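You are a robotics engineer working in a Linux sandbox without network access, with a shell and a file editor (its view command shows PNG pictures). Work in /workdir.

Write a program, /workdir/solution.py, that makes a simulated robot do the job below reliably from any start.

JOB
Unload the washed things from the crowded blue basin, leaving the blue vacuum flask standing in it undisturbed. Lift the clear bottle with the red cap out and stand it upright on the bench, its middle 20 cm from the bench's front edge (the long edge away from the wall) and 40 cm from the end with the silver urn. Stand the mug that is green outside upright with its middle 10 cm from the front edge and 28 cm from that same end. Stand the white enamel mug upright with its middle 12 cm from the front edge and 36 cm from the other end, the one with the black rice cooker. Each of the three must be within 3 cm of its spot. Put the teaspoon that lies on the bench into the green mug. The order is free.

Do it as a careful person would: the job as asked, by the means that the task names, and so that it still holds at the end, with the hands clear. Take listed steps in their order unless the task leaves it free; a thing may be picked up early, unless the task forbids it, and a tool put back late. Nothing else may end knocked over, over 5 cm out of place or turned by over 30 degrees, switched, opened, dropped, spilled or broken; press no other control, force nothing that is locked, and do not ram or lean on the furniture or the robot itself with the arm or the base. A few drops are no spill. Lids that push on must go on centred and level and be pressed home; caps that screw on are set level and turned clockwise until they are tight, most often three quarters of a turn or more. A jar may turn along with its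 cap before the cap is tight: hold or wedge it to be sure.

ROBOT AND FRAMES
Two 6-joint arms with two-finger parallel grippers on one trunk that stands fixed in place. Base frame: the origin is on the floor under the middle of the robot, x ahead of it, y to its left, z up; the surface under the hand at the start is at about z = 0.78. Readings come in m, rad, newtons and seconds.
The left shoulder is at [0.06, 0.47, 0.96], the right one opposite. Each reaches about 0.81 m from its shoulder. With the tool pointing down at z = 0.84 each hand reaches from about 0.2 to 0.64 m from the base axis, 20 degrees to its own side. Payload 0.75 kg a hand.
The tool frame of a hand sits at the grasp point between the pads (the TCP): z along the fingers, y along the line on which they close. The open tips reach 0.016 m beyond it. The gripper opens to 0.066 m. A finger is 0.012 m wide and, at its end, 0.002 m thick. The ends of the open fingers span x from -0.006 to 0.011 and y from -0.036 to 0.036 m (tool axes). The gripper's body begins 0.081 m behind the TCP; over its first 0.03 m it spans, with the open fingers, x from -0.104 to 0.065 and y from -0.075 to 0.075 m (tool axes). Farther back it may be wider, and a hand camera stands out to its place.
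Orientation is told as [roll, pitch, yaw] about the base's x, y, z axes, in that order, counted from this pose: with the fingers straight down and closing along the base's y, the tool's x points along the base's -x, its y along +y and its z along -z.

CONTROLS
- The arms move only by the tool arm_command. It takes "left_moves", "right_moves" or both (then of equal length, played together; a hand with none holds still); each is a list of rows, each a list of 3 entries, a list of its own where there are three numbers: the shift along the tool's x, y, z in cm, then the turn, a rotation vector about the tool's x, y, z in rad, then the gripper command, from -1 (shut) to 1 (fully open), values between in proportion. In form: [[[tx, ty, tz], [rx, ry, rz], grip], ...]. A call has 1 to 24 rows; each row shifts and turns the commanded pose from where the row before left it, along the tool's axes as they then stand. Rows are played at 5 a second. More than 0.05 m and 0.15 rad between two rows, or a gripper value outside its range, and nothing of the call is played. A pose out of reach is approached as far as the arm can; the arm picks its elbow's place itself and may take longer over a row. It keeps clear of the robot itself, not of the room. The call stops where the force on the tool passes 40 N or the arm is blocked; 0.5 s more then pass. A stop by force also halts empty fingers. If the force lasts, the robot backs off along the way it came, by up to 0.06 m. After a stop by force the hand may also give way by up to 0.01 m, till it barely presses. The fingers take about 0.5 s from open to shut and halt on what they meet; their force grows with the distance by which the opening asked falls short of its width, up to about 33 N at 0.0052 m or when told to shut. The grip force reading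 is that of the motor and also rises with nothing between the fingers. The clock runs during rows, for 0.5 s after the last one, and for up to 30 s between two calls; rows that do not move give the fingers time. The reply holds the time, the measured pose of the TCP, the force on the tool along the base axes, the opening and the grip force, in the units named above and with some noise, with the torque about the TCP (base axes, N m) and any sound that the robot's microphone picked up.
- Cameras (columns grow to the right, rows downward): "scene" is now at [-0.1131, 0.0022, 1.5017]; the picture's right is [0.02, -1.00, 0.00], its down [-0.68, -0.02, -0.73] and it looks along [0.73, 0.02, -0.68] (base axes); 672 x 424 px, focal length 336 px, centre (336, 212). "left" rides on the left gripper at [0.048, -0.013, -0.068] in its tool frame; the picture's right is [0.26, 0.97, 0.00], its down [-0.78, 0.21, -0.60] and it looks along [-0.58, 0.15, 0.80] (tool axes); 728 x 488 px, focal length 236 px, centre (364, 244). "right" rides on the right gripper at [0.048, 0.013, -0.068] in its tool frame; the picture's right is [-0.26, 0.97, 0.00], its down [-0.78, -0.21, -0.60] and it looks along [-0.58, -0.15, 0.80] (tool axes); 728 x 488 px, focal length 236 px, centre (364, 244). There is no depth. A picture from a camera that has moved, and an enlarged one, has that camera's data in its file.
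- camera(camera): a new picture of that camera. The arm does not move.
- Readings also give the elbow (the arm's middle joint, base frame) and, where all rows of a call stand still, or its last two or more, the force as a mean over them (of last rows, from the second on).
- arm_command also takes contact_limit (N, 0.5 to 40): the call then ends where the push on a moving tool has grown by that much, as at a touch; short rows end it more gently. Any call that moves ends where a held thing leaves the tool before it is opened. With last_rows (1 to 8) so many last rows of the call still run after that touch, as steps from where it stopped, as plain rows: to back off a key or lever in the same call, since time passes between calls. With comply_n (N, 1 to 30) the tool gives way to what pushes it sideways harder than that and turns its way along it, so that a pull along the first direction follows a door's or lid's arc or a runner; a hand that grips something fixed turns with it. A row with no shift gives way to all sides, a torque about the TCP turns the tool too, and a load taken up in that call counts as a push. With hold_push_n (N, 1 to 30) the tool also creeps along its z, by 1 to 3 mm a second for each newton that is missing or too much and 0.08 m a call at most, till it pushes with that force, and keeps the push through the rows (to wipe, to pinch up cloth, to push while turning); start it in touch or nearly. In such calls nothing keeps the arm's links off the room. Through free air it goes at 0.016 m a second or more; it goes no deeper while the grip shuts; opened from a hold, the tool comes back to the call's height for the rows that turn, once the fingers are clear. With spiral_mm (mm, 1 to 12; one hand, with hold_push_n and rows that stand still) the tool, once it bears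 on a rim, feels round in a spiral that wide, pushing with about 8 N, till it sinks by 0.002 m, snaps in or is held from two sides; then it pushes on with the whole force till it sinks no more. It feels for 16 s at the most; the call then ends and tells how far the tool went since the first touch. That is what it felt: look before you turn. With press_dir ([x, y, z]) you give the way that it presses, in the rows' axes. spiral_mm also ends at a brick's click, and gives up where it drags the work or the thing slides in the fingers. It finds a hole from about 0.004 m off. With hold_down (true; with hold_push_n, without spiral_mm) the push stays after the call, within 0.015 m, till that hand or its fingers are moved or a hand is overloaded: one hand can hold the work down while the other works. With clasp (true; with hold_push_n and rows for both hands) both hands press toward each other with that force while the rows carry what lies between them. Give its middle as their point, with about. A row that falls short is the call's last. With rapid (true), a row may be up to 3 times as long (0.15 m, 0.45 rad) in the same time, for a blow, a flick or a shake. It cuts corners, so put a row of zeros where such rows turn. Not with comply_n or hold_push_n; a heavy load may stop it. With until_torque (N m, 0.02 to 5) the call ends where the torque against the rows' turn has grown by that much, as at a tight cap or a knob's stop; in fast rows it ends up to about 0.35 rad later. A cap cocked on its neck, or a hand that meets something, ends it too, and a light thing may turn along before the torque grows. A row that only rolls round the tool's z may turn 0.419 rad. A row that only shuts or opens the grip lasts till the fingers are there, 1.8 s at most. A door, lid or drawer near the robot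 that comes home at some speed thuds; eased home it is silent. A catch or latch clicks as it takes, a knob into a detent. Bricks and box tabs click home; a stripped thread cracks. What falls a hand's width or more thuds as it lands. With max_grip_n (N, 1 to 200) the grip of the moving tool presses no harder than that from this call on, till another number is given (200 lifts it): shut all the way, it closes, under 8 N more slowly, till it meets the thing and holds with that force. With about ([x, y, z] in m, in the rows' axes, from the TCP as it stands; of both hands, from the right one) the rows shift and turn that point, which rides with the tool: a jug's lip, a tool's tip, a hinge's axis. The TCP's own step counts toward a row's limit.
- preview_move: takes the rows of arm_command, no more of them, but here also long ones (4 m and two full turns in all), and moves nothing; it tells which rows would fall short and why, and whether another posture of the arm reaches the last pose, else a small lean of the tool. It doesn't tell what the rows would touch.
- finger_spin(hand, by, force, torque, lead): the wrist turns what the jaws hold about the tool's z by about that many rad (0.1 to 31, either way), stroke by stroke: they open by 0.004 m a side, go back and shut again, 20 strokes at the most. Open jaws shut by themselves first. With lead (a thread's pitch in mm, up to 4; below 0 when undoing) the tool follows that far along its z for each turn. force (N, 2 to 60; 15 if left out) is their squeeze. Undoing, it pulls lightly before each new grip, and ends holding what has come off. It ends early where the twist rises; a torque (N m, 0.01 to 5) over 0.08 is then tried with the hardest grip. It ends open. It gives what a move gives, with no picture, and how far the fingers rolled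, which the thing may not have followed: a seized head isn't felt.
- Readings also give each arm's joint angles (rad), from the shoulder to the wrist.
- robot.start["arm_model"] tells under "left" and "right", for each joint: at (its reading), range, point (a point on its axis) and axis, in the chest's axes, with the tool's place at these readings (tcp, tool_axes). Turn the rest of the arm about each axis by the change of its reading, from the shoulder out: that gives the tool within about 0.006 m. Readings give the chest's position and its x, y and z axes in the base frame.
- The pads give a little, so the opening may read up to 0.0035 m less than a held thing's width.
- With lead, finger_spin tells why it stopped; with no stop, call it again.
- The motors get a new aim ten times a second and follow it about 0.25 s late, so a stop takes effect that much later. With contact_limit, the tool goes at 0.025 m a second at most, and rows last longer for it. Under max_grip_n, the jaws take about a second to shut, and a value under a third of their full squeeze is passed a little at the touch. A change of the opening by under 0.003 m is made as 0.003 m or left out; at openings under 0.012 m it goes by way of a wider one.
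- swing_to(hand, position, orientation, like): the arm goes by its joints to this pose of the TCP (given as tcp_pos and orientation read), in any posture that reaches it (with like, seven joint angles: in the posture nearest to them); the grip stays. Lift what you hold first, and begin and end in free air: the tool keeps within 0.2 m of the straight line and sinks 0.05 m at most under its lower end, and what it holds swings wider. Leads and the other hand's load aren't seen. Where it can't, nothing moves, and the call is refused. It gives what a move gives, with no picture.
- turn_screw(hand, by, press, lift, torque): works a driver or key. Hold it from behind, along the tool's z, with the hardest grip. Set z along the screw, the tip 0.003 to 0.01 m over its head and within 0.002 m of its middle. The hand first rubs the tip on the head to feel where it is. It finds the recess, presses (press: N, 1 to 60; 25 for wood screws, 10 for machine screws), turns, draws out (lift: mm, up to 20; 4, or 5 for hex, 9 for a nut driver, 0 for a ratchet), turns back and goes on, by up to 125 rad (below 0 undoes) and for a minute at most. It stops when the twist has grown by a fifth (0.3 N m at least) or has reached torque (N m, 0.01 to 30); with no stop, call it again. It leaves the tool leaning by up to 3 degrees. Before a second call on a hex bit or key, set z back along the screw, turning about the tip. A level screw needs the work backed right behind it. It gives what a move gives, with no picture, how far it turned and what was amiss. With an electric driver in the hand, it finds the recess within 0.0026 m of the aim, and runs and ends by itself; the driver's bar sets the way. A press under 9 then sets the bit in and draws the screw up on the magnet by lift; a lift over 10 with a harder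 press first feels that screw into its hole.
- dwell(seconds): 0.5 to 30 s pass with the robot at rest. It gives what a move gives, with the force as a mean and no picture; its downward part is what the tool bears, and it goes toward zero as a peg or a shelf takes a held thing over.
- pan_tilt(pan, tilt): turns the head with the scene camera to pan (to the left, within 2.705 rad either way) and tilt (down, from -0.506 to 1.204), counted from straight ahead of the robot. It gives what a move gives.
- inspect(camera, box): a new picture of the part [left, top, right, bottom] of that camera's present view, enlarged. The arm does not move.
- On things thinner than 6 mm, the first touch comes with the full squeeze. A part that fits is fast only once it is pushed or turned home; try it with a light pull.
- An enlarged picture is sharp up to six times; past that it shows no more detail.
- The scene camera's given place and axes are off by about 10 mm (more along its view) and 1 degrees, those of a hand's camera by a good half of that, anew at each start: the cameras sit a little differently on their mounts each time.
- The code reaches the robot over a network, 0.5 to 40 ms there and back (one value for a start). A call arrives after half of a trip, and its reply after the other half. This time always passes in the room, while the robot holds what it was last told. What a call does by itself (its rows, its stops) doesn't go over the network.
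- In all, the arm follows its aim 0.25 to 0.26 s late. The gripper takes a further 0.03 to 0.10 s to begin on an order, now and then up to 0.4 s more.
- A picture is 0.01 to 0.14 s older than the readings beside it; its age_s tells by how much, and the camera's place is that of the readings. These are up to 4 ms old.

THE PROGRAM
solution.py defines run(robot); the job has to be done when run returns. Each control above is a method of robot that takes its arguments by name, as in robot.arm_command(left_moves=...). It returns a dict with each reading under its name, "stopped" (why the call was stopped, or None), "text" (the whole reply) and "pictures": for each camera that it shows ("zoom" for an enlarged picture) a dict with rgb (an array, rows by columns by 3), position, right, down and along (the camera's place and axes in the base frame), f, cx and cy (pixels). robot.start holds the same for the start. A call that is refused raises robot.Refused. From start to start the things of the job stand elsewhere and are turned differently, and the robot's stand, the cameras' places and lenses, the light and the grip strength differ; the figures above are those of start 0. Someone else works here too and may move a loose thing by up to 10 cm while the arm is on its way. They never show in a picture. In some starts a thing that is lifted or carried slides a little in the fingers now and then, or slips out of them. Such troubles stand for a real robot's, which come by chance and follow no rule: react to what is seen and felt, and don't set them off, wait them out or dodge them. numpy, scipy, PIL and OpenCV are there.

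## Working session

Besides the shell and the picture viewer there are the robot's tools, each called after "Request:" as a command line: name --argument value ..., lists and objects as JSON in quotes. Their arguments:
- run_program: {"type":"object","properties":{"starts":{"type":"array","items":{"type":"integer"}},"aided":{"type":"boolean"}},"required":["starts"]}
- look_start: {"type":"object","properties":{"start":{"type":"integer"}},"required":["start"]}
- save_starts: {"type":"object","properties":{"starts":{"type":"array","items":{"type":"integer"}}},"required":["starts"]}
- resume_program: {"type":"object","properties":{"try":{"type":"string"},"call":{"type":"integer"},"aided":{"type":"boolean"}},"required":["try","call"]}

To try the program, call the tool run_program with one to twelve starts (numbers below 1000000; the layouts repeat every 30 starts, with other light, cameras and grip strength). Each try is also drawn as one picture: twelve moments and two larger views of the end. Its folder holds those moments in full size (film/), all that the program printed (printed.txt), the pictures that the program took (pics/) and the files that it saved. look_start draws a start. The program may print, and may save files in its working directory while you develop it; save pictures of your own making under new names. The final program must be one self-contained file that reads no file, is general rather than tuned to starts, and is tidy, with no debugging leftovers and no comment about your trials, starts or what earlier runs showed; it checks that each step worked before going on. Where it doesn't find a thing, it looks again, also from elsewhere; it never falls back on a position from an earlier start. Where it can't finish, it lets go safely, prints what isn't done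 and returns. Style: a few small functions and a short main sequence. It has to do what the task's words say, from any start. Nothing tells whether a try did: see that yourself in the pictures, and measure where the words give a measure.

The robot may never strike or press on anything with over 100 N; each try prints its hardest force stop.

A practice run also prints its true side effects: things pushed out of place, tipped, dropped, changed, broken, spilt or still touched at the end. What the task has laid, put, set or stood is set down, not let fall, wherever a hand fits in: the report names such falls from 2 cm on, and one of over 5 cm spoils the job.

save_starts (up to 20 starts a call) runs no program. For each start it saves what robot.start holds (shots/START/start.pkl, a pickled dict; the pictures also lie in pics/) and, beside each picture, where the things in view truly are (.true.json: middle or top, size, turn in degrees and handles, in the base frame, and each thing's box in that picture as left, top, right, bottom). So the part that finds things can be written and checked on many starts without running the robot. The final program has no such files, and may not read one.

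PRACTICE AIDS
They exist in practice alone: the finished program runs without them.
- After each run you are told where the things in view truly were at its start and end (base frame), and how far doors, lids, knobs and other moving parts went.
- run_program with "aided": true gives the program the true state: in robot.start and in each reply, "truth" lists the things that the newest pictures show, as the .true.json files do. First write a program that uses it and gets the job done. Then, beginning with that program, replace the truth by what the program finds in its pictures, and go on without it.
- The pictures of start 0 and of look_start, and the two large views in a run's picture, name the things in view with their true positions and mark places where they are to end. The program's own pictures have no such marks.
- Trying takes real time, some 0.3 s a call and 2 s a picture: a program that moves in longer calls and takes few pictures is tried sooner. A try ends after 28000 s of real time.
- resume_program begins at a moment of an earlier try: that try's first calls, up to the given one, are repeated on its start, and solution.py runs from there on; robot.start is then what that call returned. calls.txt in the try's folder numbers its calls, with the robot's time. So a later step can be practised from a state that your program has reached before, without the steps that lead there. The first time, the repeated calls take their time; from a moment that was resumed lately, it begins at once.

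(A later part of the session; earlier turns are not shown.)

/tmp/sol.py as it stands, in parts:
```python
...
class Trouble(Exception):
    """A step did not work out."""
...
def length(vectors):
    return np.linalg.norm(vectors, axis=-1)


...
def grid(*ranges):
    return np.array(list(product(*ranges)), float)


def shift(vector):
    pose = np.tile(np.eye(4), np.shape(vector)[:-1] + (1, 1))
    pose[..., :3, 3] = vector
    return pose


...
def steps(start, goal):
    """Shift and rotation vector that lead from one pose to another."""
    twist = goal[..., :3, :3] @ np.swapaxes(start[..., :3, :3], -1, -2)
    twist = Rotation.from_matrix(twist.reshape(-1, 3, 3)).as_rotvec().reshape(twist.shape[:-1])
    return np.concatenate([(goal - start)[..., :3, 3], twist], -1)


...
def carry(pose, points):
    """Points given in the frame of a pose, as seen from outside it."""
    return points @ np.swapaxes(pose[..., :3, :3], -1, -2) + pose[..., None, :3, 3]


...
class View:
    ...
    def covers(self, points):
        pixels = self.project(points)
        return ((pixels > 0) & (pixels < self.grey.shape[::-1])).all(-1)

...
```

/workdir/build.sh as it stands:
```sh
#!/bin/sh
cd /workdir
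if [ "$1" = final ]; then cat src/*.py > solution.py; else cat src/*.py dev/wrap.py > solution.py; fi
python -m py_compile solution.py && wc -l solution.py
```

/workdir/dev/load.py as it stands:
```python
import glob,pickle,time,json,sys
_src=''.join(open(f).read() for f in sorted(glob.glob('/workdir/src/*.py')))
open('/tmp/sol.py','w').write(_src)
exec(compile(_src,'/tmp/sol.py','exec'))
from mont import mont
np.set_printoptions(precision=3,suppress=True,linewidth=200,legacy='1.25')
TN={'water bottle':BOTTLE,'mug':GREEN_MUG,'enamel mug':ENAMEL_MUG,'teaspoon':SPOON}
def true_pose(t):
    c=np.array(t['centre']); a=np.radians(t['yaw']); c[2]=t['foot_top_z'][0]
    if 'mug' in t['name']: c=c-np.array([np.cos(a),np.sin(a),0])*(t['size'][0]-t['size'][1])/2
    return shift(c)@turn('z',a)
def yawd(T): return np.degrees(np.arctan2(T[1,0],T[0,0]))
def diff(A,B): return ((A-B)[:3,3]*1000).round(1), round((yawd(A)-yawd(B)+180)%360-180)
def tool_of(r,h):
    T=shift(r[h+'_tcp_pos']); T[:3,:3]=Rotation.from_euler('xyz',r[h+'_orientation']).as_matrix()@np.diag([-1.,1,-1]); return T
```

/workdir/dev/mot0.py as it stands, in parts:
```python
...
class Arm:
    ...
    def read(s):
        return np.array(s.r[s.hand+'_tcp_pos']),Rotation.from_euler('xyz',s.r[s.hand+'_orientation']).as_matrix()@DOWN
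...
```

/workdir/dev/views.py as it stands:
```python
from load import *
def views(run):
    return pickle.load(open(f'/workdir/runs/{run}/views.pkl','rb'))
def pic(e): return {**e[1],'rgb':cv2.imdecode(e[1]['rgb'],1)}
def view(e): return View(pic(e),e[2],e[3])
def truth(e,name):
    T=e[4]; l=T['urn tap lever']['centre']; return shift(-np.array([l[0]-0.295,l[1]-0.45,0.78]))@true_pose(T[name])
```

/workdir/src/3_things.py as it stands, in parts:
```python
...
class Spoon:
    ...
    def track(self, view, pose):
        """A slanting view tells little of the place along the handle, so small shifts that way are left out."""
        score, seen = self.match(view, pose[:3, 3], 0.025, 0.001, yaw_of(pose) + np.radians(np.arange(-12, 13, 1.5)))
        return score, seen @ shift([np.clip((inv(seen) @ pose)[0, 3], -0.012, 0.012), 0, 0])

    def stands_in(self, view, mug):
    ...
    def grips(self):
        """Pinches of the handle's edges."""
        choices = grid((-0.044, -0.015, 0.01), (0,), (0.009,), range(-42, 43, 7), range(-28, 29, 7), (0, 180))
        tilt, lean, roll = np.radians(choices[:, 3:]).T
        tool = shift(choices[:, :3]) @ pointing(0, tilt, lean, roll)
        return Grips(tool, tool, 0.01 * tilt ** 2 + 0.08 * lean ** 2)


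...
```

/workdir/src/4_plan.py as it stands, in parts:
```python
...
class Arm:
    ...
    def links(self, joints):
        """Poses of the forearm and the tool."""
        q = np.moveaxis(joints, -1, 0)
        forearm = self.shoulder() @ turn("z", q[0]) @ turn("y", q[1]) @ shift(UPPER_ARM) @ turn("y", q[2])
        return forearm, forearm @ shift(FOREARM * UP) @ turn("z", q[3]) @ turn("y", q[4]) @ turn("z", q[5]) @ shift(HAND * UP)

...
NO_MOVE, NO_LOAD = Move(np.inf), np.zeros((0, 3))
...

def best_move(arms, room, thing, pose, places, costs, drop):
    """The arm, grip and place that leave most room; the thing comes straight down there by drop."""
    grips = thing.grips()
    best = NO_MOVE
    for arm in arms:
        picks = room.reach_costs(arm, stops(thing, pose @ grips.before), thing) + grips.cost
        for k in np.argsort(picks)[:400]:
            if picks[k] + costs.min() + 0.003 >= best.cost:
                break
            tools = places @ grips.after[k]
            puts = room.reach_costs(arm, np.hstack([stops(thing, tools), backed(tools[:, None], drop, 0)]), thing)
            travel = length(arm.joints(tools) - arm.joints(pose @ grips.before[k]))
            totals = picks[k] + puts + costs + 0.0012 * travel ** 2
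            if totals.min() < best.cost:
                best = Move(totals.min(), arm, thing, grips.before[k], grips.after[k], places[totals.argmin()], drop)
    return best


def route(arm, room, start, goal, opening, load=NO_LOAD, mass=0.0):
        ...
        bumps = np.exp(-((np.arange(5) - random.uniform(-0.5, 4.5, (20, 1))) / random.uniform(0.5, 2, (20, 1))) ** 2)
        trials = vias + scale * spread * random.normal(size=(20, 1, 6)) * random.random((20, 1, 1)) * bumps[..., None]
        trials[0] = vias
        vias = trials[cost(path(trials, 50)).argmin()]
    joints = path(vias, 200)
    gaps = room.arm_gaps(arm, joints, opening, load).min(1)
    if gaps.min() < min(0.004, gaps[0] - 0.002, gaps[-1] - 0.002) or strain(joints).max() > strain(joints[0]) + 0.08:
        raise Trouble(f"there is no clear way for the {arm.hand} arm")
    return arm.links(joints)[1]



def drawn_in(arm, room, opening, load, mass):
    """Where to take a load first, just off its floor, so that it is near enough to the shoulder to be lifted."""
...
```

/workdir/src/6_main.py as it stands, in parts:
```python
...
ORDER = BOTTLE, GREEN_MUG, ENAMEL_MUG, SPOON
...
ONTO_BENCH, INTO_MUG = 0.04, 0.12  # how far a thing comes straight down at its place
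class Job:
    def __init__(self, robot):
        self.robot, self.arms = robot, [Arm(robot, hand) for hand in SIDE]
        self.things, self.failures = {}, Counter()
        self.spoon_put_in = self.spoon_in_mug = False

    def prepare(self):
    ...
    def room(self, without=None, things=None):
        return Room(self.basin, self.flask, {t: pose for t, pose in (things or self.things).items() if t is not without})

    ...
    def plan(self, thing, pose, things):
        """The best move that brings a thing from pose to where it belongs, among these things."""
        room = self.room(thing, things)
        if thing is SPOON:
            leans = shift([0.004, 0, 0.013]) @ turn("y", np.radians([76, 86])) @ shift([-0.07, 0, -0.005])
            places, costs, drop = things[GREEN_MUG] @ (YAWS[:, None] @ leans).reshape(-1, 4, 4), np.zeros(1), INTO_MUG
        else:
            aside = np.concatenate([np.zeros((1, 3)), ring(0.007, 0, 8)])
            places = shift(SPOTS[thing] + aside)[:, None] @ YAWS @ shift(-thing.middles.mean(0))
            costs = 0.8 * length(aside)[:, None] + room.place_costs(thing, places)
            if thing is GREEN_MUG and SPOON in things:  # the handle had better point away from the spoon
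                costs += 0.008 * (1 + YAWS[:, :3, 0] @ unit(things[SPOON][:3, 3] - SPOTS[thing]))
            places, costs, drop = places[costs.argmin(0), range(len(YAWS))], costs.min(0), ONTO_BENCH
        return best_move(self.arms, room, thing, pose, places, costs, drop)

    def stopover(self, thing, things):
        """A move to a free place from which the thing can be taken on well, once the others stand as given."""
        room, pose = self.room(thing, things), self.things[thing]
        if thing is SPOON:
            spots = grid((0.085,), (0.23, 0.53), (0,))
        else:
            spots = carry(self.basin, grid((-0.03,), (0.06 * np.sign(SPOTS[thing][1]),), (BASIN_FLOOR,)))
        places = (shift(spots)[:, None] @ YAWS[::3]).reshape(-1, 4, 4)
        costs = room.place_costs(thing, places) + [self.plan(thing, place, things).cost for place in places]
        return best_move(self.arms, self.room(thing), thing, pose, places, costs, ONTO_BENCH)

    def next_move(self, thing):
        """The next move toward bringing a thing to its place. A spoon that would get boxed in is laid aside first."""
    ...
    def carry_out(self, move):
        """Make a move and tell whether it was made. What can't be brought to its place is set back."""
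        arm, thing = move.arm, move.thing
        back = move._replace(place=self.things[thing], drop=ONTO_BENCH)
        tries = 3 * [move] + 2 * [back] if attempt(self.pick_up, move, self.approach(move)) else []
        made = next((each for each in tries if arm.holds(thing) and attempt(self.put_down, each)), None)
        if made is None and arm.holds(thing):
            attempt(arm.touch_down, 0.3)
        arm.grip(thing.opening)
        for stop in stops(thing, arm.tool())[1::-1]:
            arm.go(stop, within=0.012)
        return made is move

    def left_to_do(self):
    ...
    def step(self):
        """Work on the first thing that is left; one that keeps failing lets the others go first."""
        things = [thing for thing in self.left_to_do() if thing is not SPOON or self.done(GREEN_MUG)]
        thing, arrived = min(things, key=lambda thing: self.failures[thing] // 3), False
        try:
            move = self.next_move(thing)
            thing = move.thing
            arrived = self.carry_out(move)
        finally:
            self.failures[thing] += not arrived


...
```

```bash
cd /workdir && ls runs | tail -20 && cat dev/t_det.py && cat dev/sv.py && grep -n "teaspoon" runs/016_start3/log.txt | head -30 | cut -c1-220
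```

```text
008_start14
009_start0
009_start3
009_start5
009_start7
010_start3
010_start5
010_start7
011_start0
011_start3
011_start5
011_start9
012_start3
013_start9
014_start9
015_start9
016_start15
016_start2
016_start3
016_start7
from views import *
import collections
which=sys.argv[1]; R=collections.defaultdict(list); NM={t.name:(k,t) for k,t in TN.items()}
for run in sys.argv[2:]:
    run=run.rstrip('/').split('/')[-1]; V=views(run); F=pickle.load(open(f'/workdir/runs/{run}/finds.pkl','rb')); seen=set()
    for kind,i,name,near,half in F:
        k,t=NM[name]
        if which not in name or kind=='close' or k not in V[i][4]: continue
        T=truth(V[i],k); key=(kind,name,tuple(np.ravel(near).round(3)),tuple(tuple(np.round(V[i][4][n]['centre'],2)) for n in TN if n in V[i][4]))
        if key in seen and kind=='find': continue
        seen.add(key); v=view(V[i]); t0=time.time()
        if t is SPOON and kind=='find':
            for n in ('mug','enamel mug','water bottle'): v.taken|=v.silhouette(carry(truth(V[i],n),TN[n].shape))
        sc,P=t.find(v,near,half) if kind=='find' else t.track(v,near)
        c=near if kind=='find' else near[:3,3]; there=np.abs(T[:2,3]-c[:2]).max()<(half-.01 if half else .02) and V[i][4][k]['tilt']<30
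        d,y=diff(P,T); ok=length(d[:2])<12 and (t is not SPOON or abs(y)<20)
        R[name,kind,'hit' if ok and there else 'edge' if ok else 'MISS' if there else 'false'].append((round(sc,2),run[2:3]+'s'+run[9:],i,d,y,time.time()-t0))
for k,L in sorted(R.items()):
    L.sort(key=lambda x:x[0]*(1 if k[2]=='hit' else -1)); D=np.array([x[3] for x in L]); Y=np.abs([x[4] for x in L])
    print(*k,len(L),'med',np.median([x[0] for x in L]).round(2),[x[:3] for x in L[:4]],*(('d',D.mean(0).round(1),D.std(0).round(1),'yaw',Y.max(),L[Y.argmax()][1:3],'t %.2f'%np.mean([x[5] for x in L])) if k[2]=='hit' else ()))
from views import *
ims=[]; cols,scale=int(sys.argv[1]),float(sys.argv[2])
for a in sys.argv[3:]:
    if 'start' in a: V=views(a); run=a; continue
    im=pic(V[int(a)])['rgb'][...,::-1].copy(); k=min(728/im.shape[1],488/im.shape[0]); print(im.shape,end=' ')
    im=cv2.resize(im,None,fx=k,fy=k,interpolation=cv2.INTER_AREA)
    cv2.putText(im,f'{run[9:]} v{a} #{V[int(a)][0]}',(5,25),0,0.8,(0,255,255),2); ims.append(im)
mont(ims,'/tmp/m.png',cols,scale)
5:#13 v4 find teaspoon 0.87 [0.065 0.186 0.] -166 true [0.063 0.185 0.] -167.0 0
6:#13 v5 find teaspoon 0.86 [0.065 0.186 0.] -166 true [0.063 0.185 0.] -167.0 0
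7:#13 v6 find teaspoon 0.51 [0.18 -0.456 0.] 176 true [0.063 0.185 0.] -167.0 0
24:#50 v17 find teaspoon 0.87 [0.065 0.186 0.] -166 true [0.063 0.185 0.] -167.0 0
25:#50 v18 find teaspoon 0.86 [0.065 0.186 0.] -166 true [0.063 0.185 0.] -167.0 0
26:#50 v19 find teaspoon 0.51 [0.178 -0.456 0.] 177 true [0.063 0.185 0.] -167.0 0
43:#85 v30 find teaspoon 0.87 [0.065 0.186 0.] -166 true [0.063 0.185 0.] -167.0 0
44:#85 v31 find teaspoon 0.86 [0.065 0.186 0.] -166 true [0.063 0.185 0.] -167.0 0
45:#85 v32 find teaspoon 0.51 [0.179 -0.456 0.] 176 true [0.063 0.185 0.] -167.0 0
73:#115 v36 find teaspoon 0.87 [0.065 0.186 0.] -166 true [0.063 0.185 0.] -167.0 0
74:#115 v37 find teaspoon 0.86 [0.065 0.186 0.] -166 true [0.063 0.185 0.] -167.0 0
75:#115 v38 find teaspoon 0.51 [0.18 -0.456 0.] 176 true [0.063 0.185 0.] -167.0 0
102:#144 v42 find teaspoon 0.88 [0.065 0.186 0.] -166 true [0.063 0.185 0.] -167.0 0
103:#144 v43 find teaspoon 0.86 [0.065 0.186 0.] -166 true [0.063 0.185 0.] -167.0 0
104:#144 v44 find teaspoon 0.51 [0.179 -0.456 0.] 176 true [0.063 0.185 0.] -167.0 0
119:#157 v47 find teaspoon 0.88 [0.065 0.186 0.] -166 true [0.063 0.185 0.] -167.0 0
120:#157 v48 find teaspoon 0.86 [0.065 0.186 0.] -166 true [0.063 0.185 0.] -167.0 0
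121:#157 v49 find teaspoon 0.52 [0.18 -0.456 0.] 176 true [0.063 0.185 0.] -167.0 0
146:#189 v52 find teaspoon 0.88 [0.065 0.186 0.] -166 true [0.063 0.185 0.] -167.0 0
147:#189 v53 find teaspoon 0.86 [0.065 0.186 0.] -166 true [0.063 0.185 0.] -167.0 0
148:#189 v54 find teaspoon 0.52 [0.179 -0.456 0.] 176 true [0.063 0.185 0.] -167.0 0
172:#221 v57 find teaspoon 0.87 [0.065 0.186 0.] -166 true [0.063 0.185 0.] -167.0 0
173:#221 v58 find teaspoon 0.87 [0.065 0.186 0.] -166 true [0.063 0.185 0.] -167.0 0
174:#221 v59 find teaspoon 0.52 [0.18 -0.456 0.] 176 true [0.063 0.185 0.] -167.0 0
175:#221 MOVE teaspoon left cost 0.050 grip [-0.041 -0.002 0.017] z[0. 0.24 -0.97] y[0. 0.97 0.24] place [0.104 0.387 0.08] -85 cpu 0.2
179:#225 v60 CLOSE teaspoon 0.62 [0.065 0.186 0.] -165 true [0.063 0.185 0.] -167.0 0
181:#227 v61 CLOSE teaspoon 0.54 [0.065 0.186 0.] -163 true [0.063 0.185 0.] -167.0 0
187:the left hand does not hold the teaspoon
195:#246 v62 find teaspoon 0.87 [0.065 0.186 0.] -166 true [0.063 0.185 0.] -167.0 0
196:#246 v63 find teaspoon 0.86 [0.065 0.186 0.] -166 true [0.063 0.185 0.] -167.0 0
```

```bash
cd /workdir && for r in 011_start0 011_start3 011_start5 011_start9 016_start2 016_start7; do echo == $r; awk '/MOVE teaspoon/{f=1} f{print} /PUT teaspoon/{f=0}' runs/$r/log.txt | grep -E "MOVE|CLOSE|steps|grip 0 |PUT" | cut -c1-200 | head -14; done; echo; awk '/MOVE teaspoon/{f++} f==1{print}' runs/016_start3/log.txt | cut -c1-200 | head -24
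```

```text
== 011_start0
#174 MOVE teaspoon left cost 0.027 grip [-0.041 0. 0.017] z[0. 0. -1.] y[0. 1. 0.] place [0.101 0.388 0.08] -118 cpu 0.2
#178 v49 CLOSE teaspoon 0.68 [0.035 0.242 0.] -92 true [0.036 0.243 0.] -95.0 0
#180 v50 CLOSE teaspoon 0.65 [0.035 0.242 0.] -93 true [0.036 0.243 0.] -95.0 0
#186 steps ['22.9/7' '21.6/6' '18.5/6' '17.2/6' '16.5/16']
#189 grip 0 0.008 [1.4 -2.0 -2.2]
== 011_start3
#85 MOVE teaspoon left cost 0.055 grip [-0.012 -0. 0.017] z[-0.57 0. -0.82] y[0. -1. -0.] place [0.085 0.53 0.] -135 cpu 6.6
#91 v33 CLOSE teaspoon 0.68 [0.066 0.187 0.] -166 true [0.063 0.185 0.] -167.0 0
#94 v34 CLOSE teaspoon 0.57 [0.066 0.186 0.] -165 true [0.063 0.185 0.] -167.0 0
#100 steps ['23.7/5' '21.6/6' '19.4/6' '19.4/10' '19.2/14']
#104 grip 0 0.0065 [-2.1 0.3 0.1]
#117 steps ['27.5/6' '25.5/6' '22.7/6' '20.9/6' '18.9/7' '18.0/8' '17.7/11']
#125 MOVE bottle left cost 0.003 grip [0. 0.001 0.204] z[-0. -0.82 -0.57] y[1. -0. 0.] place [0.2 0.25 0.] 15 cpu 0.6
#129 v38 CLOSE bottle 0.82 [0.14 0.047 0.004] 0 true [0.14 0.046 0.004] 180.0 0
#132 v39 CLOSE bottle 0.61 [0.141 0.044 0.003] 0 true [0.14 0.046 0.004] 180.0 0
#134 v40 CLOSE bottle 0.84 [0.14 0.048 0.005] 0 true [0.14 0.046 0.004] 180.0 0
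#138 grip 0 0.0306 [8.0 -6.4 -0.3]
#155 MOVE bottle left cost 0.002 grip [-0.001 0. 0.204] z[0.82 0. -0.57] y[0. 1. 0.] place [0.2 0.25 0.] 15 cpu 0.6
#158 v44 CLOSE bottle 0.85 [0.118 0.048 0.003] 0 true [0.114 0.046 0.004] -151.0 0
#160 v45 CLOSE bottle 0.8 [0.116 0.048 0.004] 0 true [0.114 0.046 0.004] -151.0 0
== 011_start5
#86 MOVE teaspoon left cost 0.048 grip [-0.012 -0. 0.017] z[-0.57 0. -0.82] y[0. -1. -0.] place [0.085 0.53 0.] -135 cpu 4.4
#90 v33 CLOSE teaspoon 0.76 [0.087 0.264 0.] 178 true [0.085 0.264 0.] 180.0 0
#92 v34 CLOSE teaspoon 0.63 [0.087 0.263 0.] 180 true [0.085 0.264 0.] 180.0 0
#98 steps ['24.6/7' '22.1/6' '20.6/6' '19.2/8' '19.3/11']
#102 grip 0 0.0062 [8.4 -8.8 -0.4]
#112 steps ['28.5/6' '27.0/6' '24.6/7' '22.7/7' '20.4/8' '19.1/9' '19.1/14']
#120 MOVE bottle left cost 0.018 grip [-0.001 -0.001 0.204] z[0.71 0.41 -0.57] y[-0.5 0.87 0.] place [0.2 0.257 0.] 30 cpu 0.6
#125 v38 CLOSE bottle 0.92 [0.139 0.108 0.005] 0 true [0.14 0.109 0.004] 180.0 0
#128 v39 CLOSE bottle 0.88 [0.138 0.109 0.005] 0 true [0.14 0.109 0.004] 180.0 0
#130 v40 CLOSE bottle 0.91 [0.139 0.109 0.005] 0 true [0.14 0.109 0.004] 180.0 0
#131 grip 0 0.0309 [10.7 -27.4 1.0]
#145 steps ['213.7/1' '211.8/0' '210.4/0' '208.2/0' '206.7/1' '204.4/1' '204.4/2' '204.3/8']
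#153 MOVE green mug left cost 0.011 grip [0.03 -0.023 0.088] z[0.15 0.27 -0.95] y[0.87 -0.5 0.] place [0.098 0.379 0.] -75 cpu 0.9
#157 v44 CLOSE green mug 0.86 [0.239 0.099 0.009] -88 true [0.24 0.1 0.004] -90.0 0
== 011_start9
#86 MOVE teaspoon left cost 0.047 grip [-0.012 -0. 0.017] z[-0.57 0. -0.82] y[0. -1. -0.] place [0.085 0.53 0.] -135 cpu 4.5
#90 v33 CLOSE teaspoon 0.77 [0.085 0.268 0.] 178 true [0.085 0.262 0.] -180.0 0
#93 v34 CLOSE teaspoon 0.66 [0.085 0.268 0.] 178 true [0.085 0.262 0.] -180.0 0
#100 steps ['24.9/7' '23.7/5' '21.9/6' '19.4/6' '19.4/9' '19.3/16']
#104 grip 0 0.0061 [6.4 -2.7 -2.6]
#114 steps ['27.2/5' '25.3/4' '23.2/6' '21.3/5' '19.1/7' '19.0/10' '19.0/14']
#122 MOVE bottle left cost 0.020 grip [-0.001 -0.001 0.204] z[0.71 0.41 -0.57] y[-0.5 0.87 0.] place [0.2 0.257 0.] 30 cpu 0.6
#127 v38 CLOSE bottle 0.88 [0.14 0.112 0.004] 0 true [0.14 0.107 0.004] 180.0 0
#131 v39 CLOSE bottle 0.83 [0.139 0.112 0.004] 0 true [0.14 0.107 0.004] 180.0 0
#134 v40 CLOSE bottle 0.89 [0.14 0.112 0.004] 0 true [0.14 0.107 0.004] 180.0 0
#136 grip 0 0.0306 [-9.8 17.9 0.6]
#151 steps ['213.9/-0' '211.4/-0' '210.1/-0' '207.4/0' '206.2/-0' '204.1/0' '203.9/4' '203.7/5']
#159 MOVE green mug left cost 0.015 grip [0.019 -0.033 0.089] z[0.27 0.15 -0.95] y[-0.5 0.87 0.] place [0.098 0.379 0.] -75 cpu 0.9
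#163 v44 CLOSE green mug 0.97 [0.238 0.101 0.01] -92 true [0.24 0.098 0.004] -90.0 0
== 016_start2
#85 MOVE teaspoon left cost 0.050 grip [0.008 -0.002 0.017] z[-0.12 0.24 -0.96] y[0. -0.97 -0.24] place [0.085 0.53 0.] -135 cpu 5.1
#89 v33 CLOSE teaspoon 0.79 [0.062 0.241 0.] 180 true [0.058 0.24 0.] 180.0 0
#93 v34 CLOSE teaspoon 0.61 [0.062 0.242 0.] 180 true [0.058 0.24 0.] 180.0 0
#99 steps ['23.9/5' '22.0/5' '21.3/8' '21.3/12']
#103 grip 0 0.0043 [2.1 -4.3 -0.7]
#113 steps ['28.2/6' '26.9/7' '24.6/6' '23.2/8' '21.4/8' '20.9/12' '20.8/16']
#113 PUT teaspoon
#233 MOVE teaspoon left cost 0.023 grip [-0.047 -0. 0.017] z[0.12 0. -0.99] y[0. -1. 0.] place [0.111 0.395 0.08] -120 cpu 0.7
#238 v59 CLOSE teaspoon 0.67 [0.085 0.523 0.] -136 true [0.086 0.525 -0.004] -136.0 18
#241 v60 CLOSE teaspoon 0.53 [0.088 0.528 0.] -140 true [0.086 0.525 -0.004] -136.0 18
#247 steps ['22.0/6' '19.3/4' '18.0/6' '16.3/8' '16.1/14']
#251 grip 0 0.0072 [4.6 0.6 0.4]
#257 PUT teaspoon
== 016_start7
#86 MOVE teaspoon left cost 0.083 grip [0.008 -0.004 0.016] z[0. 0.47 -0.88] y[0. -0.88 -0.47] place [0.085 0.53 0.] 0 cpu 5.5
#90 v33 CLOSE teaspoon 0.73 [0.197 0.187 0.] -179 true [0.2 0.184 0.] 180.0 0
#93 v34 CLOSE teaspoon 0.13 [0.193 0.163 0.] 170 true [0.202 0.246 -0.003] -179.0 13
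#99 MOVE teaspoon left cost 0.045 grip [0.012 -0.001 0.017] z[0. 0.12 -0.99] y[0. 0.99 0.12] place [0.085 0.53 0.] -135 cpu 6.1
#102 v38 CLOSE teaspoon 0.71 [0.199 0.249 0.] -177 true [0.202 0.246 -0.003] -179.0 13
#104 v39 CLOSE teaspoon 0.55 [0.199 0.249 0.] -179 true [0.202 0.246 -0.003] -179.0 13
#110 steps ['21.6/4' '19.8/5' '17.2/6' '17.0/9' '17.0/13']
#114 grip 0 0.0042 [13.2 -6.4 0.1]
#125 steps ['28.7/7' '26.1/6' '23.2/8' '21.5/7' '19.7/7' '17.9/7' '17.5/14']
#125 PUT teaspoon
#233 MOVE teaspoon left cost 0.025 grip [-0.047 -0. 0.017] z[0.12 0. -0.99] y[0. -1. 0.] place [0.112 0.395 0.08] -128 cpu 0.6
#237 v59 CLOSE teaspoon 0.63 [0.088 0.528 0.] -136 true [0.094 0.527 -0.001] -137.0 5
#239 v60 CLOSE teaspoon 0.48 [0.088 0.528 0.] -136 true [0.094 0.527 -0.001] -137.0 5
#247 steps ['22.7/6' '20.0/5' '18.9/6' '16.8/6' '14.9/6' '14.3/11' '14.2/17']

#221 MOVE teaspoon left cost 0.050 grip [-0.041 -0.002 0.017] z[0. 0.24 -0.97] y[0. 0.97 0.24] place [0.104 0.387 0.08] -85 cpu 0.2
#222 grip 0.03 0.0296 [4.1 1.6 -2.7]
#222 route M 0.68 gap 0.018 strain 0.00 top 0.50 cpu 1.1
#224 go [0.1 0.216 0.104] err [-0.8 -0.3 -5. -0.1 0.6 -0.2] op 0.0296
#225 v60 CLOSE teaspoon 0.62 [0.065 0.186 0.] -165 true [0.063 0.185 0.] -167.0 0
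#226 go [0.102 0.207 0.056] err [-1.3 -0.4 -2. -0.2 0.2 -0.2] op 0.0296
#227 v61 CLOSE teaspoon 0.54 [0.065 0.186 0.] -163 true [0.063 0.185 0.] -167.0 0
#228 go [0.104 0.2 0.025] err [1.6 -0.8 1.1 0.1 -0.3 0.] op 0.0296
#234 touch True [0.108 0.197 0.02] [-3.8 3.8 10.7]
#234 steps ['25.5/5' '23.8/6' '22.0/5' '20.3/6' '20.3/9' '20.3/11']
#237 go [0.108 0.197 0.022] err [-0.1 1.2 -1.8 0.1 0.2 -0.2] op 0.0296
#238 grip 0 0.0 [1.2 -0.5 -3.1]
the left hand does not hold the teaspoon
#239 grip 0.03 0.0299 [6.6 -6.4 -2.1]
#240 go [0.106 0.207 0.059] err [-3.8 1.5 -9.7 0.4 0.9 -0.1] op 0.0299
#241 go [0.102 0.217 0.108] err [-0.8 0.9 0.6 0.2 -0.1 -0.] op 0.0299
#241 route M 0.67 gap 0.022 strain 0.00 top 0.49 cpu 1.1
#246 v62 find bottle 0.78 [0.208 0.252 0.] 0 true [0.208 0.25 0.] -152.0 0
#246 v62 find green mug 1.0 [0.105 0.369 -0.] -40 true [0.103 0.369 0.] -39.0 0
#246 v64 find enamel mug 0.99 [0.128 -0.29 0.] -4 true [0.127 -0.291 0.] -1.0 0
#246 v62 find teaspoon 0.87 [0.065 0.186 0.] -166 true [0.063 0.185 0.] -167.0 0
#246 v63 find teaspoon 0.86 [0.065 0.186 0.] -166 true [0.063 0.185 0.] -167.0 0
#246 v64 find teaspoon 0.5 [0.175 -0.456 0.] 177 true [0.063 0.185 0.] -167.0 0
```

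```bash
cd /workdir && python - <<'E'
import re
p='src/3_things.py'; s=open(p).read()
s=s.replace('''        return score, seen @ shift([np.clip((inv(seen) @ pose)[0, 3], -0.012, 0.012), 0, 0])
''','''        in_view = view.covers(carry(pose, grid((-0.05, -0.01, 0.035, 0.06), (0,), (0,)))).mean()
        return score / max(in_view, 0.5), seen @ shift([np.clip((inv(seen) @ pose)[0, 3], -0.012, 0.012), 0, 0])
''')
s=s.replace('''        """Pinches of the handle's edges."""
        choices = grid((-0.044, -0.015, 0.01), (0,), (0.009,), range(-42, 43, 7), range(-28, 29, 7), (0, 180))
''','''        """Pinches of the handle's edges. Leaning fingers meet above the bench, so they need the raised neck."""
        choices = np.concatenate([grid((x,), (0,), (0.009,), range(-42, 43, 7), range(-lean, lean + 1, 7), (0, 180))
                                  for x, lean in ((-0.044, 0), (-0.03, 7), (-0.015, 7), (0.01, 28))])
''')
open(p,'w').write(s)
p='src/4_plan.py'; s=open(p).read()
s=s.replace('''def best_move(arms, room, thing, pose, places, costs, drop):
    """The arm, grip and place that leave most room; the thing comes straight down there by drop."""
    grips = thing.grips()
''','''def best_move(arms, room, thing, grips, pose, places, costs, drop):
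    """The arm, grip and place that leave most room; the thing comes straight down there by drop."""
''')
s=s.replace('''    return arm.links(joints)[1]



def drawn_in''','''    return arm.links(joints)[1]


def drawn_in''')
open(p,'w').write(s)
p='src/6_main.py'; s=open(p).read()
s=s.replace('''        self.things, self.failures = {}, Counter()
''','''        self.things, self.failures = {}, Counter()
        self.grips = {thing: thing.grips() for thing in ORDER}
''')
s=s.replace("best_move(self.arms, room, thing, pose, places, costs, drop)","best_move(self.arms, room, thing, self.grips[thing], pose, places, costs, drop)")
s=s.replace("best_move(self.arms, self.room(thing), thing, pose, places, costs, ONTO_BENCH)","best_move(self.arms, self.room(thing), thing, self.grips[thing], pose, places, costs, ONTO_BENCH)")
s=s.replace('''        thing, arrived = min(things, key=lambda thing: self.failures[thing] // 3), False
        try:
            move = self.next_move(thing)
            thing = move.thing
            arrived = self.carry_out(move)
        finally:
            self.failures[thing] += not arrived
''','''        move = NO_MOVE._replace(thing=min(things, key=lambda thing: self.failures[thing] // 3))
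        try:
            move = self.next_move(move.thing)
            self.carry_out(move)
        except Trouble:
            self.note_failure(move)
            raise

    def note_failure(self, move):
        """With each failure, grips like the one that was tried get dearer."""
        self.failures[move.thing] += 1
        if move.arm:
            before, _, cost = self.grips[move.thing]
            unlike = length(steps(move.before, before) / np.repeat([0.02, 0.4], 3))
            cost += 0.004 * self.failures[move.thing] ** 2 * np.exp(-unlike ** 2)
''')
s=s.replace('''        """Make a move and tell whether it was made. What can't be brought to its place is set back."""''','''        """Make a move. What can't be brought to its place is set back."""''')
s=s.replace('''        return made is move
''','''        if made is not move:
            raise Trouble(f"the {thing.name} did not get to its place")
''')
open(p,'w').write(s)
E
./build.sh; cat dev/t_plan2.py; cd dev; python t_det.py spoon ../runs/01[16]_*
```

```text
1136 solution.py
from lay import *
def desc(job,m):
    if m.arm is None: return 'NO_MOVE'
    T=job.things[m.thing]@m.before; room=job.room(m.thing)
    e,e2=[room.arm_gaps(m.arm,m.arm.joints(stops(m.thing,X)),m.thing.opening).min() for X in (T,m.place@m.after)]
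    return '%s %s sc%3.0f e%2.0f/%2.0f x%3.0f t%2.0f l%3.0f c%d %s %4.0f'%(m.thing.name[:3],m.arm.hand[0],m.cost*1000,e*1000,e2*1000,m.before[0,3]*1000,np.degrees(np.arccos(min(1,-T[2,2]))),np.degrees(np.arcsin(T[2,1])),T[2,0]<0,m.place[:2,3].round(2),yawd(m.place))
ROUTE='r' in sys.argv[1]
for s in map(int,sys.argv[2:]):
    job=fake_job(s); print('layout',s,job.arms[0].bench[:2,3],SPOON in job.things and (job.things[SPOON][:2,3],round(yawd(job.things[SPOON]))))
    if SPOON not in job.things: job.spoon_in_mug=True
    for i in range(7):
        if all(job.done(t) for t in ORDER): break
        try: m=job.next_move(job.left_to_do()[0])
        except Trouble as e: print(e); break
        print('  ',desc(job,m),end=' ')
        if m.arm is None: print(); break
        arm,thing,pose=m.arm,m.thing,job.things[m.thing]; M=lambda T:1.08+.04*np.log(arm.burden(arm.joints(T),thing.mass).max()/.03)
        g=pose@m.before; print('M%.2f'%M(g),end=' ')
        if arm.burden(arm.joints(g),thing.mass)>.008:
            arm.tool=lambda:g; g2=drawn_in(arm,job.room(thing),*cargo(m)); print('DRAW',(g2-g)[:2,3],'%.2f'%M(g2),end=' '); g=g2
        if ROUTE:
            for room,a,b,c in [(job.room(),arm.rest(),stops(thing,pose@m.before)[0],(thing.opening,NO_LOAD)),(job.room(thing),backed(g,*thing.lift),shift(m.drop*UP)@m.place@m.after,cargo(m))]:
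                try: r=route(arm,room,a,b,*c); q=arm.joints(r); print('|%2.0f %.1f'%(room.arm_gaps(arm,q,*c[:2]).min()*1000,length(np.diff(q,axis=0)).sum()),end=' ')
                except Trouble as e: print('| FAIL',end=' ')
            print('M%.2f'%M(r),end='')
        print()
        job.things[m.thing]=m.place
        if m.drop>0.1: job.spoon_in_mug=True; del job.things[SPOON]
teaspoon find edge 9 med 0.86 [(0.87, '6s3', 58), (0.87, '6s3', 73), (0.86, '6s3', 5), (0.86, '6s3', 37)]
teaspoon find false 93 med 0.48 [(0.56, '6s2', 37), (0.56, '6s2', 48), (0.55, '6s2', 6), (0.55, '6s2', 43)]
teaspoon find hit 45 med 0.94 [(0.77, '6s7', 4), (0.85, '6s2', 4), (0.86, '1s0', 4), (0.86, '1s0', 41)] d [-0.8 -1.   0.7] [2.1 1.5 1.4] yaw 4 ('1s0', 4) t 0.36
teaspoon track false 6 med 0.15 [(0.26, '1s5', 74), (0.24, '1s5', 70), (0.15, '1s3', 69), (0.15, '1s3', 73)]
teaspoon track hit 84 med 0.6 [(0.51, '1s9', 55), (0.52, '1s5', 60), (0.52, '6s3', 91), (0.52, '6s3', 96)] d [1.1 1.  0.3] [2.8 1.4 1. ] yaw 9 ('6s15', 85) t 0.10
```

```bash
cd /workdir/dev && cat lay.py | head -40; (python t_plan2.py n $(seq 0 14) > /tmp/p1.txt &  python t_plan2.py n $(seq 15 29) > /tmp/p2.txt; wait); cat /tmp/p1.txt /tmp/p2.txt | grep -E "layout|tea|no " | tr -s ' ' | paste -s | sed 's/layout/\n/g' | cut -c1-230
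```

```text
from load import *
def layout(s):
    th={}
    for k in (s,s+30):
      for c in ['scene','left','right']:
        try:
            for t in json.load(open(f'/workdir/shots/{k}/pics/000_{c}.true.json'))['things']: th.setdefault(t['name'],t)
        except FileNotFoundError: pass
    return th
class FakeRobot:
    def __init__(s,k): s.start=pickle.load(open(f'/workdir/shots/{k}/start.pkl','rb'))
BENCHES={15:[.275,-.1],17:[.325,0.],24:[.275,-.1],25:[.275,0.],27:[.325,-.05]}
def fake_job(s):
    th=layout(s); job=Job(FakeRobot(s))
    if 'urn tap lever' in th: t=th['urn tap lever']['centre']; o=np.array([t[0]-0.295,t[1]-0.45,0.78])
    else: o=np.array(BENCHES[s]+[0.78])
    for a in job.arms: a.bench=shift(o)
    b=np.array(th['basin']['centre'])-o; b[2]=0
    job.basin=shift(b); job.flask=b+[0.055,-0.075,0.004]
    job.things={BOTTLE:shift(b+[-0.055,0.085,0.004]),GREEN_MUG:shift(b+[0.045,0.076,0.004])@turn('z',-np.pi/2),ENAMEL_MUG:shift(b+[-0.05,-0.071,0.004])@turn('z',np.pi/2)}
    if 'teaspoon' in th: job.things[SPOON]=shift(-o)@true_pose(th['teaspoon'])
    return job

 0 [0.225 0. ] (array([0.036, 0.243]), -95)	 tea l sc 30 e23/14 x-46 t 7 l -0 c1 [0.1 0.39] -120 M0.44 	
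 1 [ 0.225 -0.05 ] (array([0.066, 0.222]), -11)	 tea l sc 31 e16/22 x-48 t14 l 0 c0 [0.09 0.35] 60 M0.50 	
 2 [ 0.325 -0.1 ] (array([0.058, 0.24 ]), 180)	 tea l sc 50 e21/21 x 8 t16 l-14 c1 [0.08 0.53] -135 M0.67 	 tea l sc 24 e25/22 x-47 t 7 l 0 c0 [0.11 0.39] -135 M0.63 	
 3 [ 0.325 -0.05 ] (array([0.063, 0.185]), -167)	 tea l sc 56 e14/25 x-12 t35 l -0 c1 [0.08 0.53] -135 M0.72 	 tea l sc 24 e25/22 x-47 t 7 l 0 c0 [0.1 0.39] -105 M0.64 	
 4 [0.275 0. ] (array([0.052, 0.219]), 179)	 tea l sc 64 e18/20 x 8 t22 l-21 c1 [0.08 0.53] -135 M0.50 	 tea l sc 26 e26/21 x-42 t 7 l 0 c1 [0.11 0.39] -120 M0.56 	
 5 [ 0.275 -0.05 ] (array([0.085, 0.264]), 180)	 tea l sc 47 e24/25 x-27 t42 l -0 c1 [0.08 0.53] -135 M0.58 	 tea l sc 25 e25/22 x-47 t 7 l 0 c0 [0.11 0.39] -135 M0.55 	
 6 [ 0.275 -0.05 ] (array([0.061, 0.238]), -168)	 tea l sc 42 e25/25 x 14 t14 l 0 c0 [0.08 0.53] -135 M0.59 	 tea l sc 25 e25/22 x-47 t 7 l 0 c0 [0.11 0.39] -135 M0.55 	
 7 [ 0.275 -0.05 ] (array([0.2 , 0.184]), 180)	 tea l sc 83 e14/18 x 8 t28 l-28 c0 [0.08 0.53] 0 M0.79 	 tea l sc 22 e23/21 x-42 t 7 l 0 c1 [0.1 0.36] 90 M0.36 	
 8 [ 0.325 -0.05 ] (array([0.029, 0.337]), -99)	 tea l sc 39 e26/26 x-12 t 0 l 0 c1 [0.08 0.53] 0 M0.54 	 tea l sc 22 e23/21 x-42 t 7 l 0 c1 [0.1 0.36] 90 M0.45 	
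 9 [0.325 0. ] (array([0.085, 0.262]), -180)	 tea l sc 46 e24/25 x-27 t42 l -0 c1 [0.08 0.53] -135 M0.58 	 tea l sc 25 e26/21 x-42 t 7 l 0 c1 [0.11 0.39] -120 M0.65 	
 10 [0.325 0. ] (array([0.093, 0.177]), -177)	 tea l sc 58 e16/23 x 13 t36 l -7 c1 [0.08 0.53] -45 M0.63 	 tea l sc 22 e25/22 x-47 t 7 l 0 c0 [0.1 0.39] -120 M0.50 	
 11 [ 0.275 -0.1 ] (array([0.081, 0.25 ]), 31)	 tea l sc 42 e23/25 x 15 t21 l 0 c0 [0.08 0.53] 0 M0.74 	 tea l sc 22 e23/21 x-42 t 7 l 0 c1 [0.09 0.36] 75 M0.37 	
 12 [ 0.275 -0.05 ] (array([0.064, 0.24 ]), 180)	 tea l sc 52 e18/23 x-13 t29 l -7 c1 [0.08 0.53] -135 M0.56 	 tea l sc 25 e25/22 x-47 t 7 l 0 c0 [0.11 0.39] -135 M0.55 	
 13 [ 0.275 -0.1 ] (array([0.053, 0.257]), -17)	 tea l sc 35 e14/19 x-46 t 0 l 0 c0 [0.08 0.36] 60 M0.59 	
 14 [ 0.275 -0.05 ] (array([0.07 , 0.257]), -7)	 tea l sc 25 e22/24 x-48 t14 l 0 c0 [0.1 0.36] 105 M0.51 	
 15 [ 0.275 -0.1 ] (array([0.071, 0.216]), -21)	 tea l sc 20 e25/22 x-47 t 7 l 0 c0 [0.08 0.35] 60 M0.64 	
 16 [ 0.325 -0.1 ] (array([0.024, 0.311]), -87)	 tea l sc 42 e21/26 x 8 t 0 l 0 c0 [0.08 0.53] -45 M0.62 	 tea l sc 21 e25/22 x-47 t 7 l 0 c0 [0.11 0.39] -135 M0.47 	
 17 [0.325 0. ] (array([0.056, 0.242]), -43)	 tea l sc 49 e 6/21 x-42 t 7 l 0 c1 [0.1 0.39] -120 M0.52 	
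 18 [0.275 0. ] (array([0.061, 0.249]), 156)	 tea l sc 41 e26/26 x 12 t 0 l 0 c1 [0.08 0.53] -135 M0.54 	 tea l sc 26 e26/21 x-42 t 7 l 0 c1 [0.1 0.4] -105 M0.56 	
 19 [0.275 0. ] (array([0.088, 0.24 ]), -12)	 tea l sc 24 e22/24 x-48 t14 l 0 c0 [0.09 0.37] 75 M0.48 	
 20 [ 0.275 -0.05 ] (array([0.057, 0.233]), -131)	 tea l sc 30 e24/14 x-46 t 7 l -0 c1 [0.1 0.39] -120 M0.63 	
 21 [ 0.275 -0.05 ] (array([0.079, 0.227]), 146)	 tea l sc 43 e25/25 x-26 t14 l 0 c0 [0.08 0.53] -135 M0.65 	 tea l sc 25 e25/22 x-47 t 7 l 0 c0 [0.11 0.39] -135 M0.55 	
 22 [0.275 0. ] (array([0.085, 0.265]), 180)	 tea l sc 48 e24/25 x-27 t42 l -0 c1 [0.08 0.53] -135 M0.52 	 tea l sc 26 e26/21 x-42 t 7 l 0 c1 [0.11 0.39] -120 M0.56 	
 23 [0.325 0. ] (array([0.087, 0.246]), 172)	 tea l sc 41 e26/26 x 8 t 7 l -0 c1 [0.08 0.53] -135 M0.63 	 tea l sc 25 e26/21 x-42 t 7 l 0 c1 [0.1 0.4] -105 M0.65 	
 24 [ 0.275 -0.1 ] (array([0.022, 0.31 ]), -77)	 tea l sc 44 e23/24 x 8 t 7 l 7 c0 [0.08 0.53] -45 M0.58 	 tea l sc 22 e25/22 x-47 t 7 l 0 c0 [0.11 0.39] -135 M0.39 	
 25 [0.275 0. ] (array([0.071, 0.278]), -6)	 tea l sc 26 e20/24 x-48 t14 l 0 c0 [0.09 0.37] 75 M0.42 	
 26 [ 0.225 -0.1 ] (array([0.091, 0.229]), 179)	 tea l sc 63 e18/20 x 8 t21 l-21 c0 [0.08 0.53] -135 M0.61 	 tea l sc 25 e25/22 x-47 t 7 l 0 c0 [0.11 0.39] -135 M0.46 	
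 27 [ 0.325 -0.05 ] (array([0.065, 0.239]), 43)	 tea l sc 35 e14/19 x-46 t 0 l 0 c0 [0.08 0.36] 60 M0.69 	
 28 [ 0.275 -0.05 ] (array([0.085, 0.248]), -6)	 tea l sc 27 e20/24 x-48 t14 l 0 c0 [0.1 0.36] 105 M0.54 	
 29 [0.225 0. ] (array([0.067, 0.239]), -6)	 tea l sc 25 e20/22 x-47 t 7 l 0 c0 [0.08 0.36] 60 M0.43 
```

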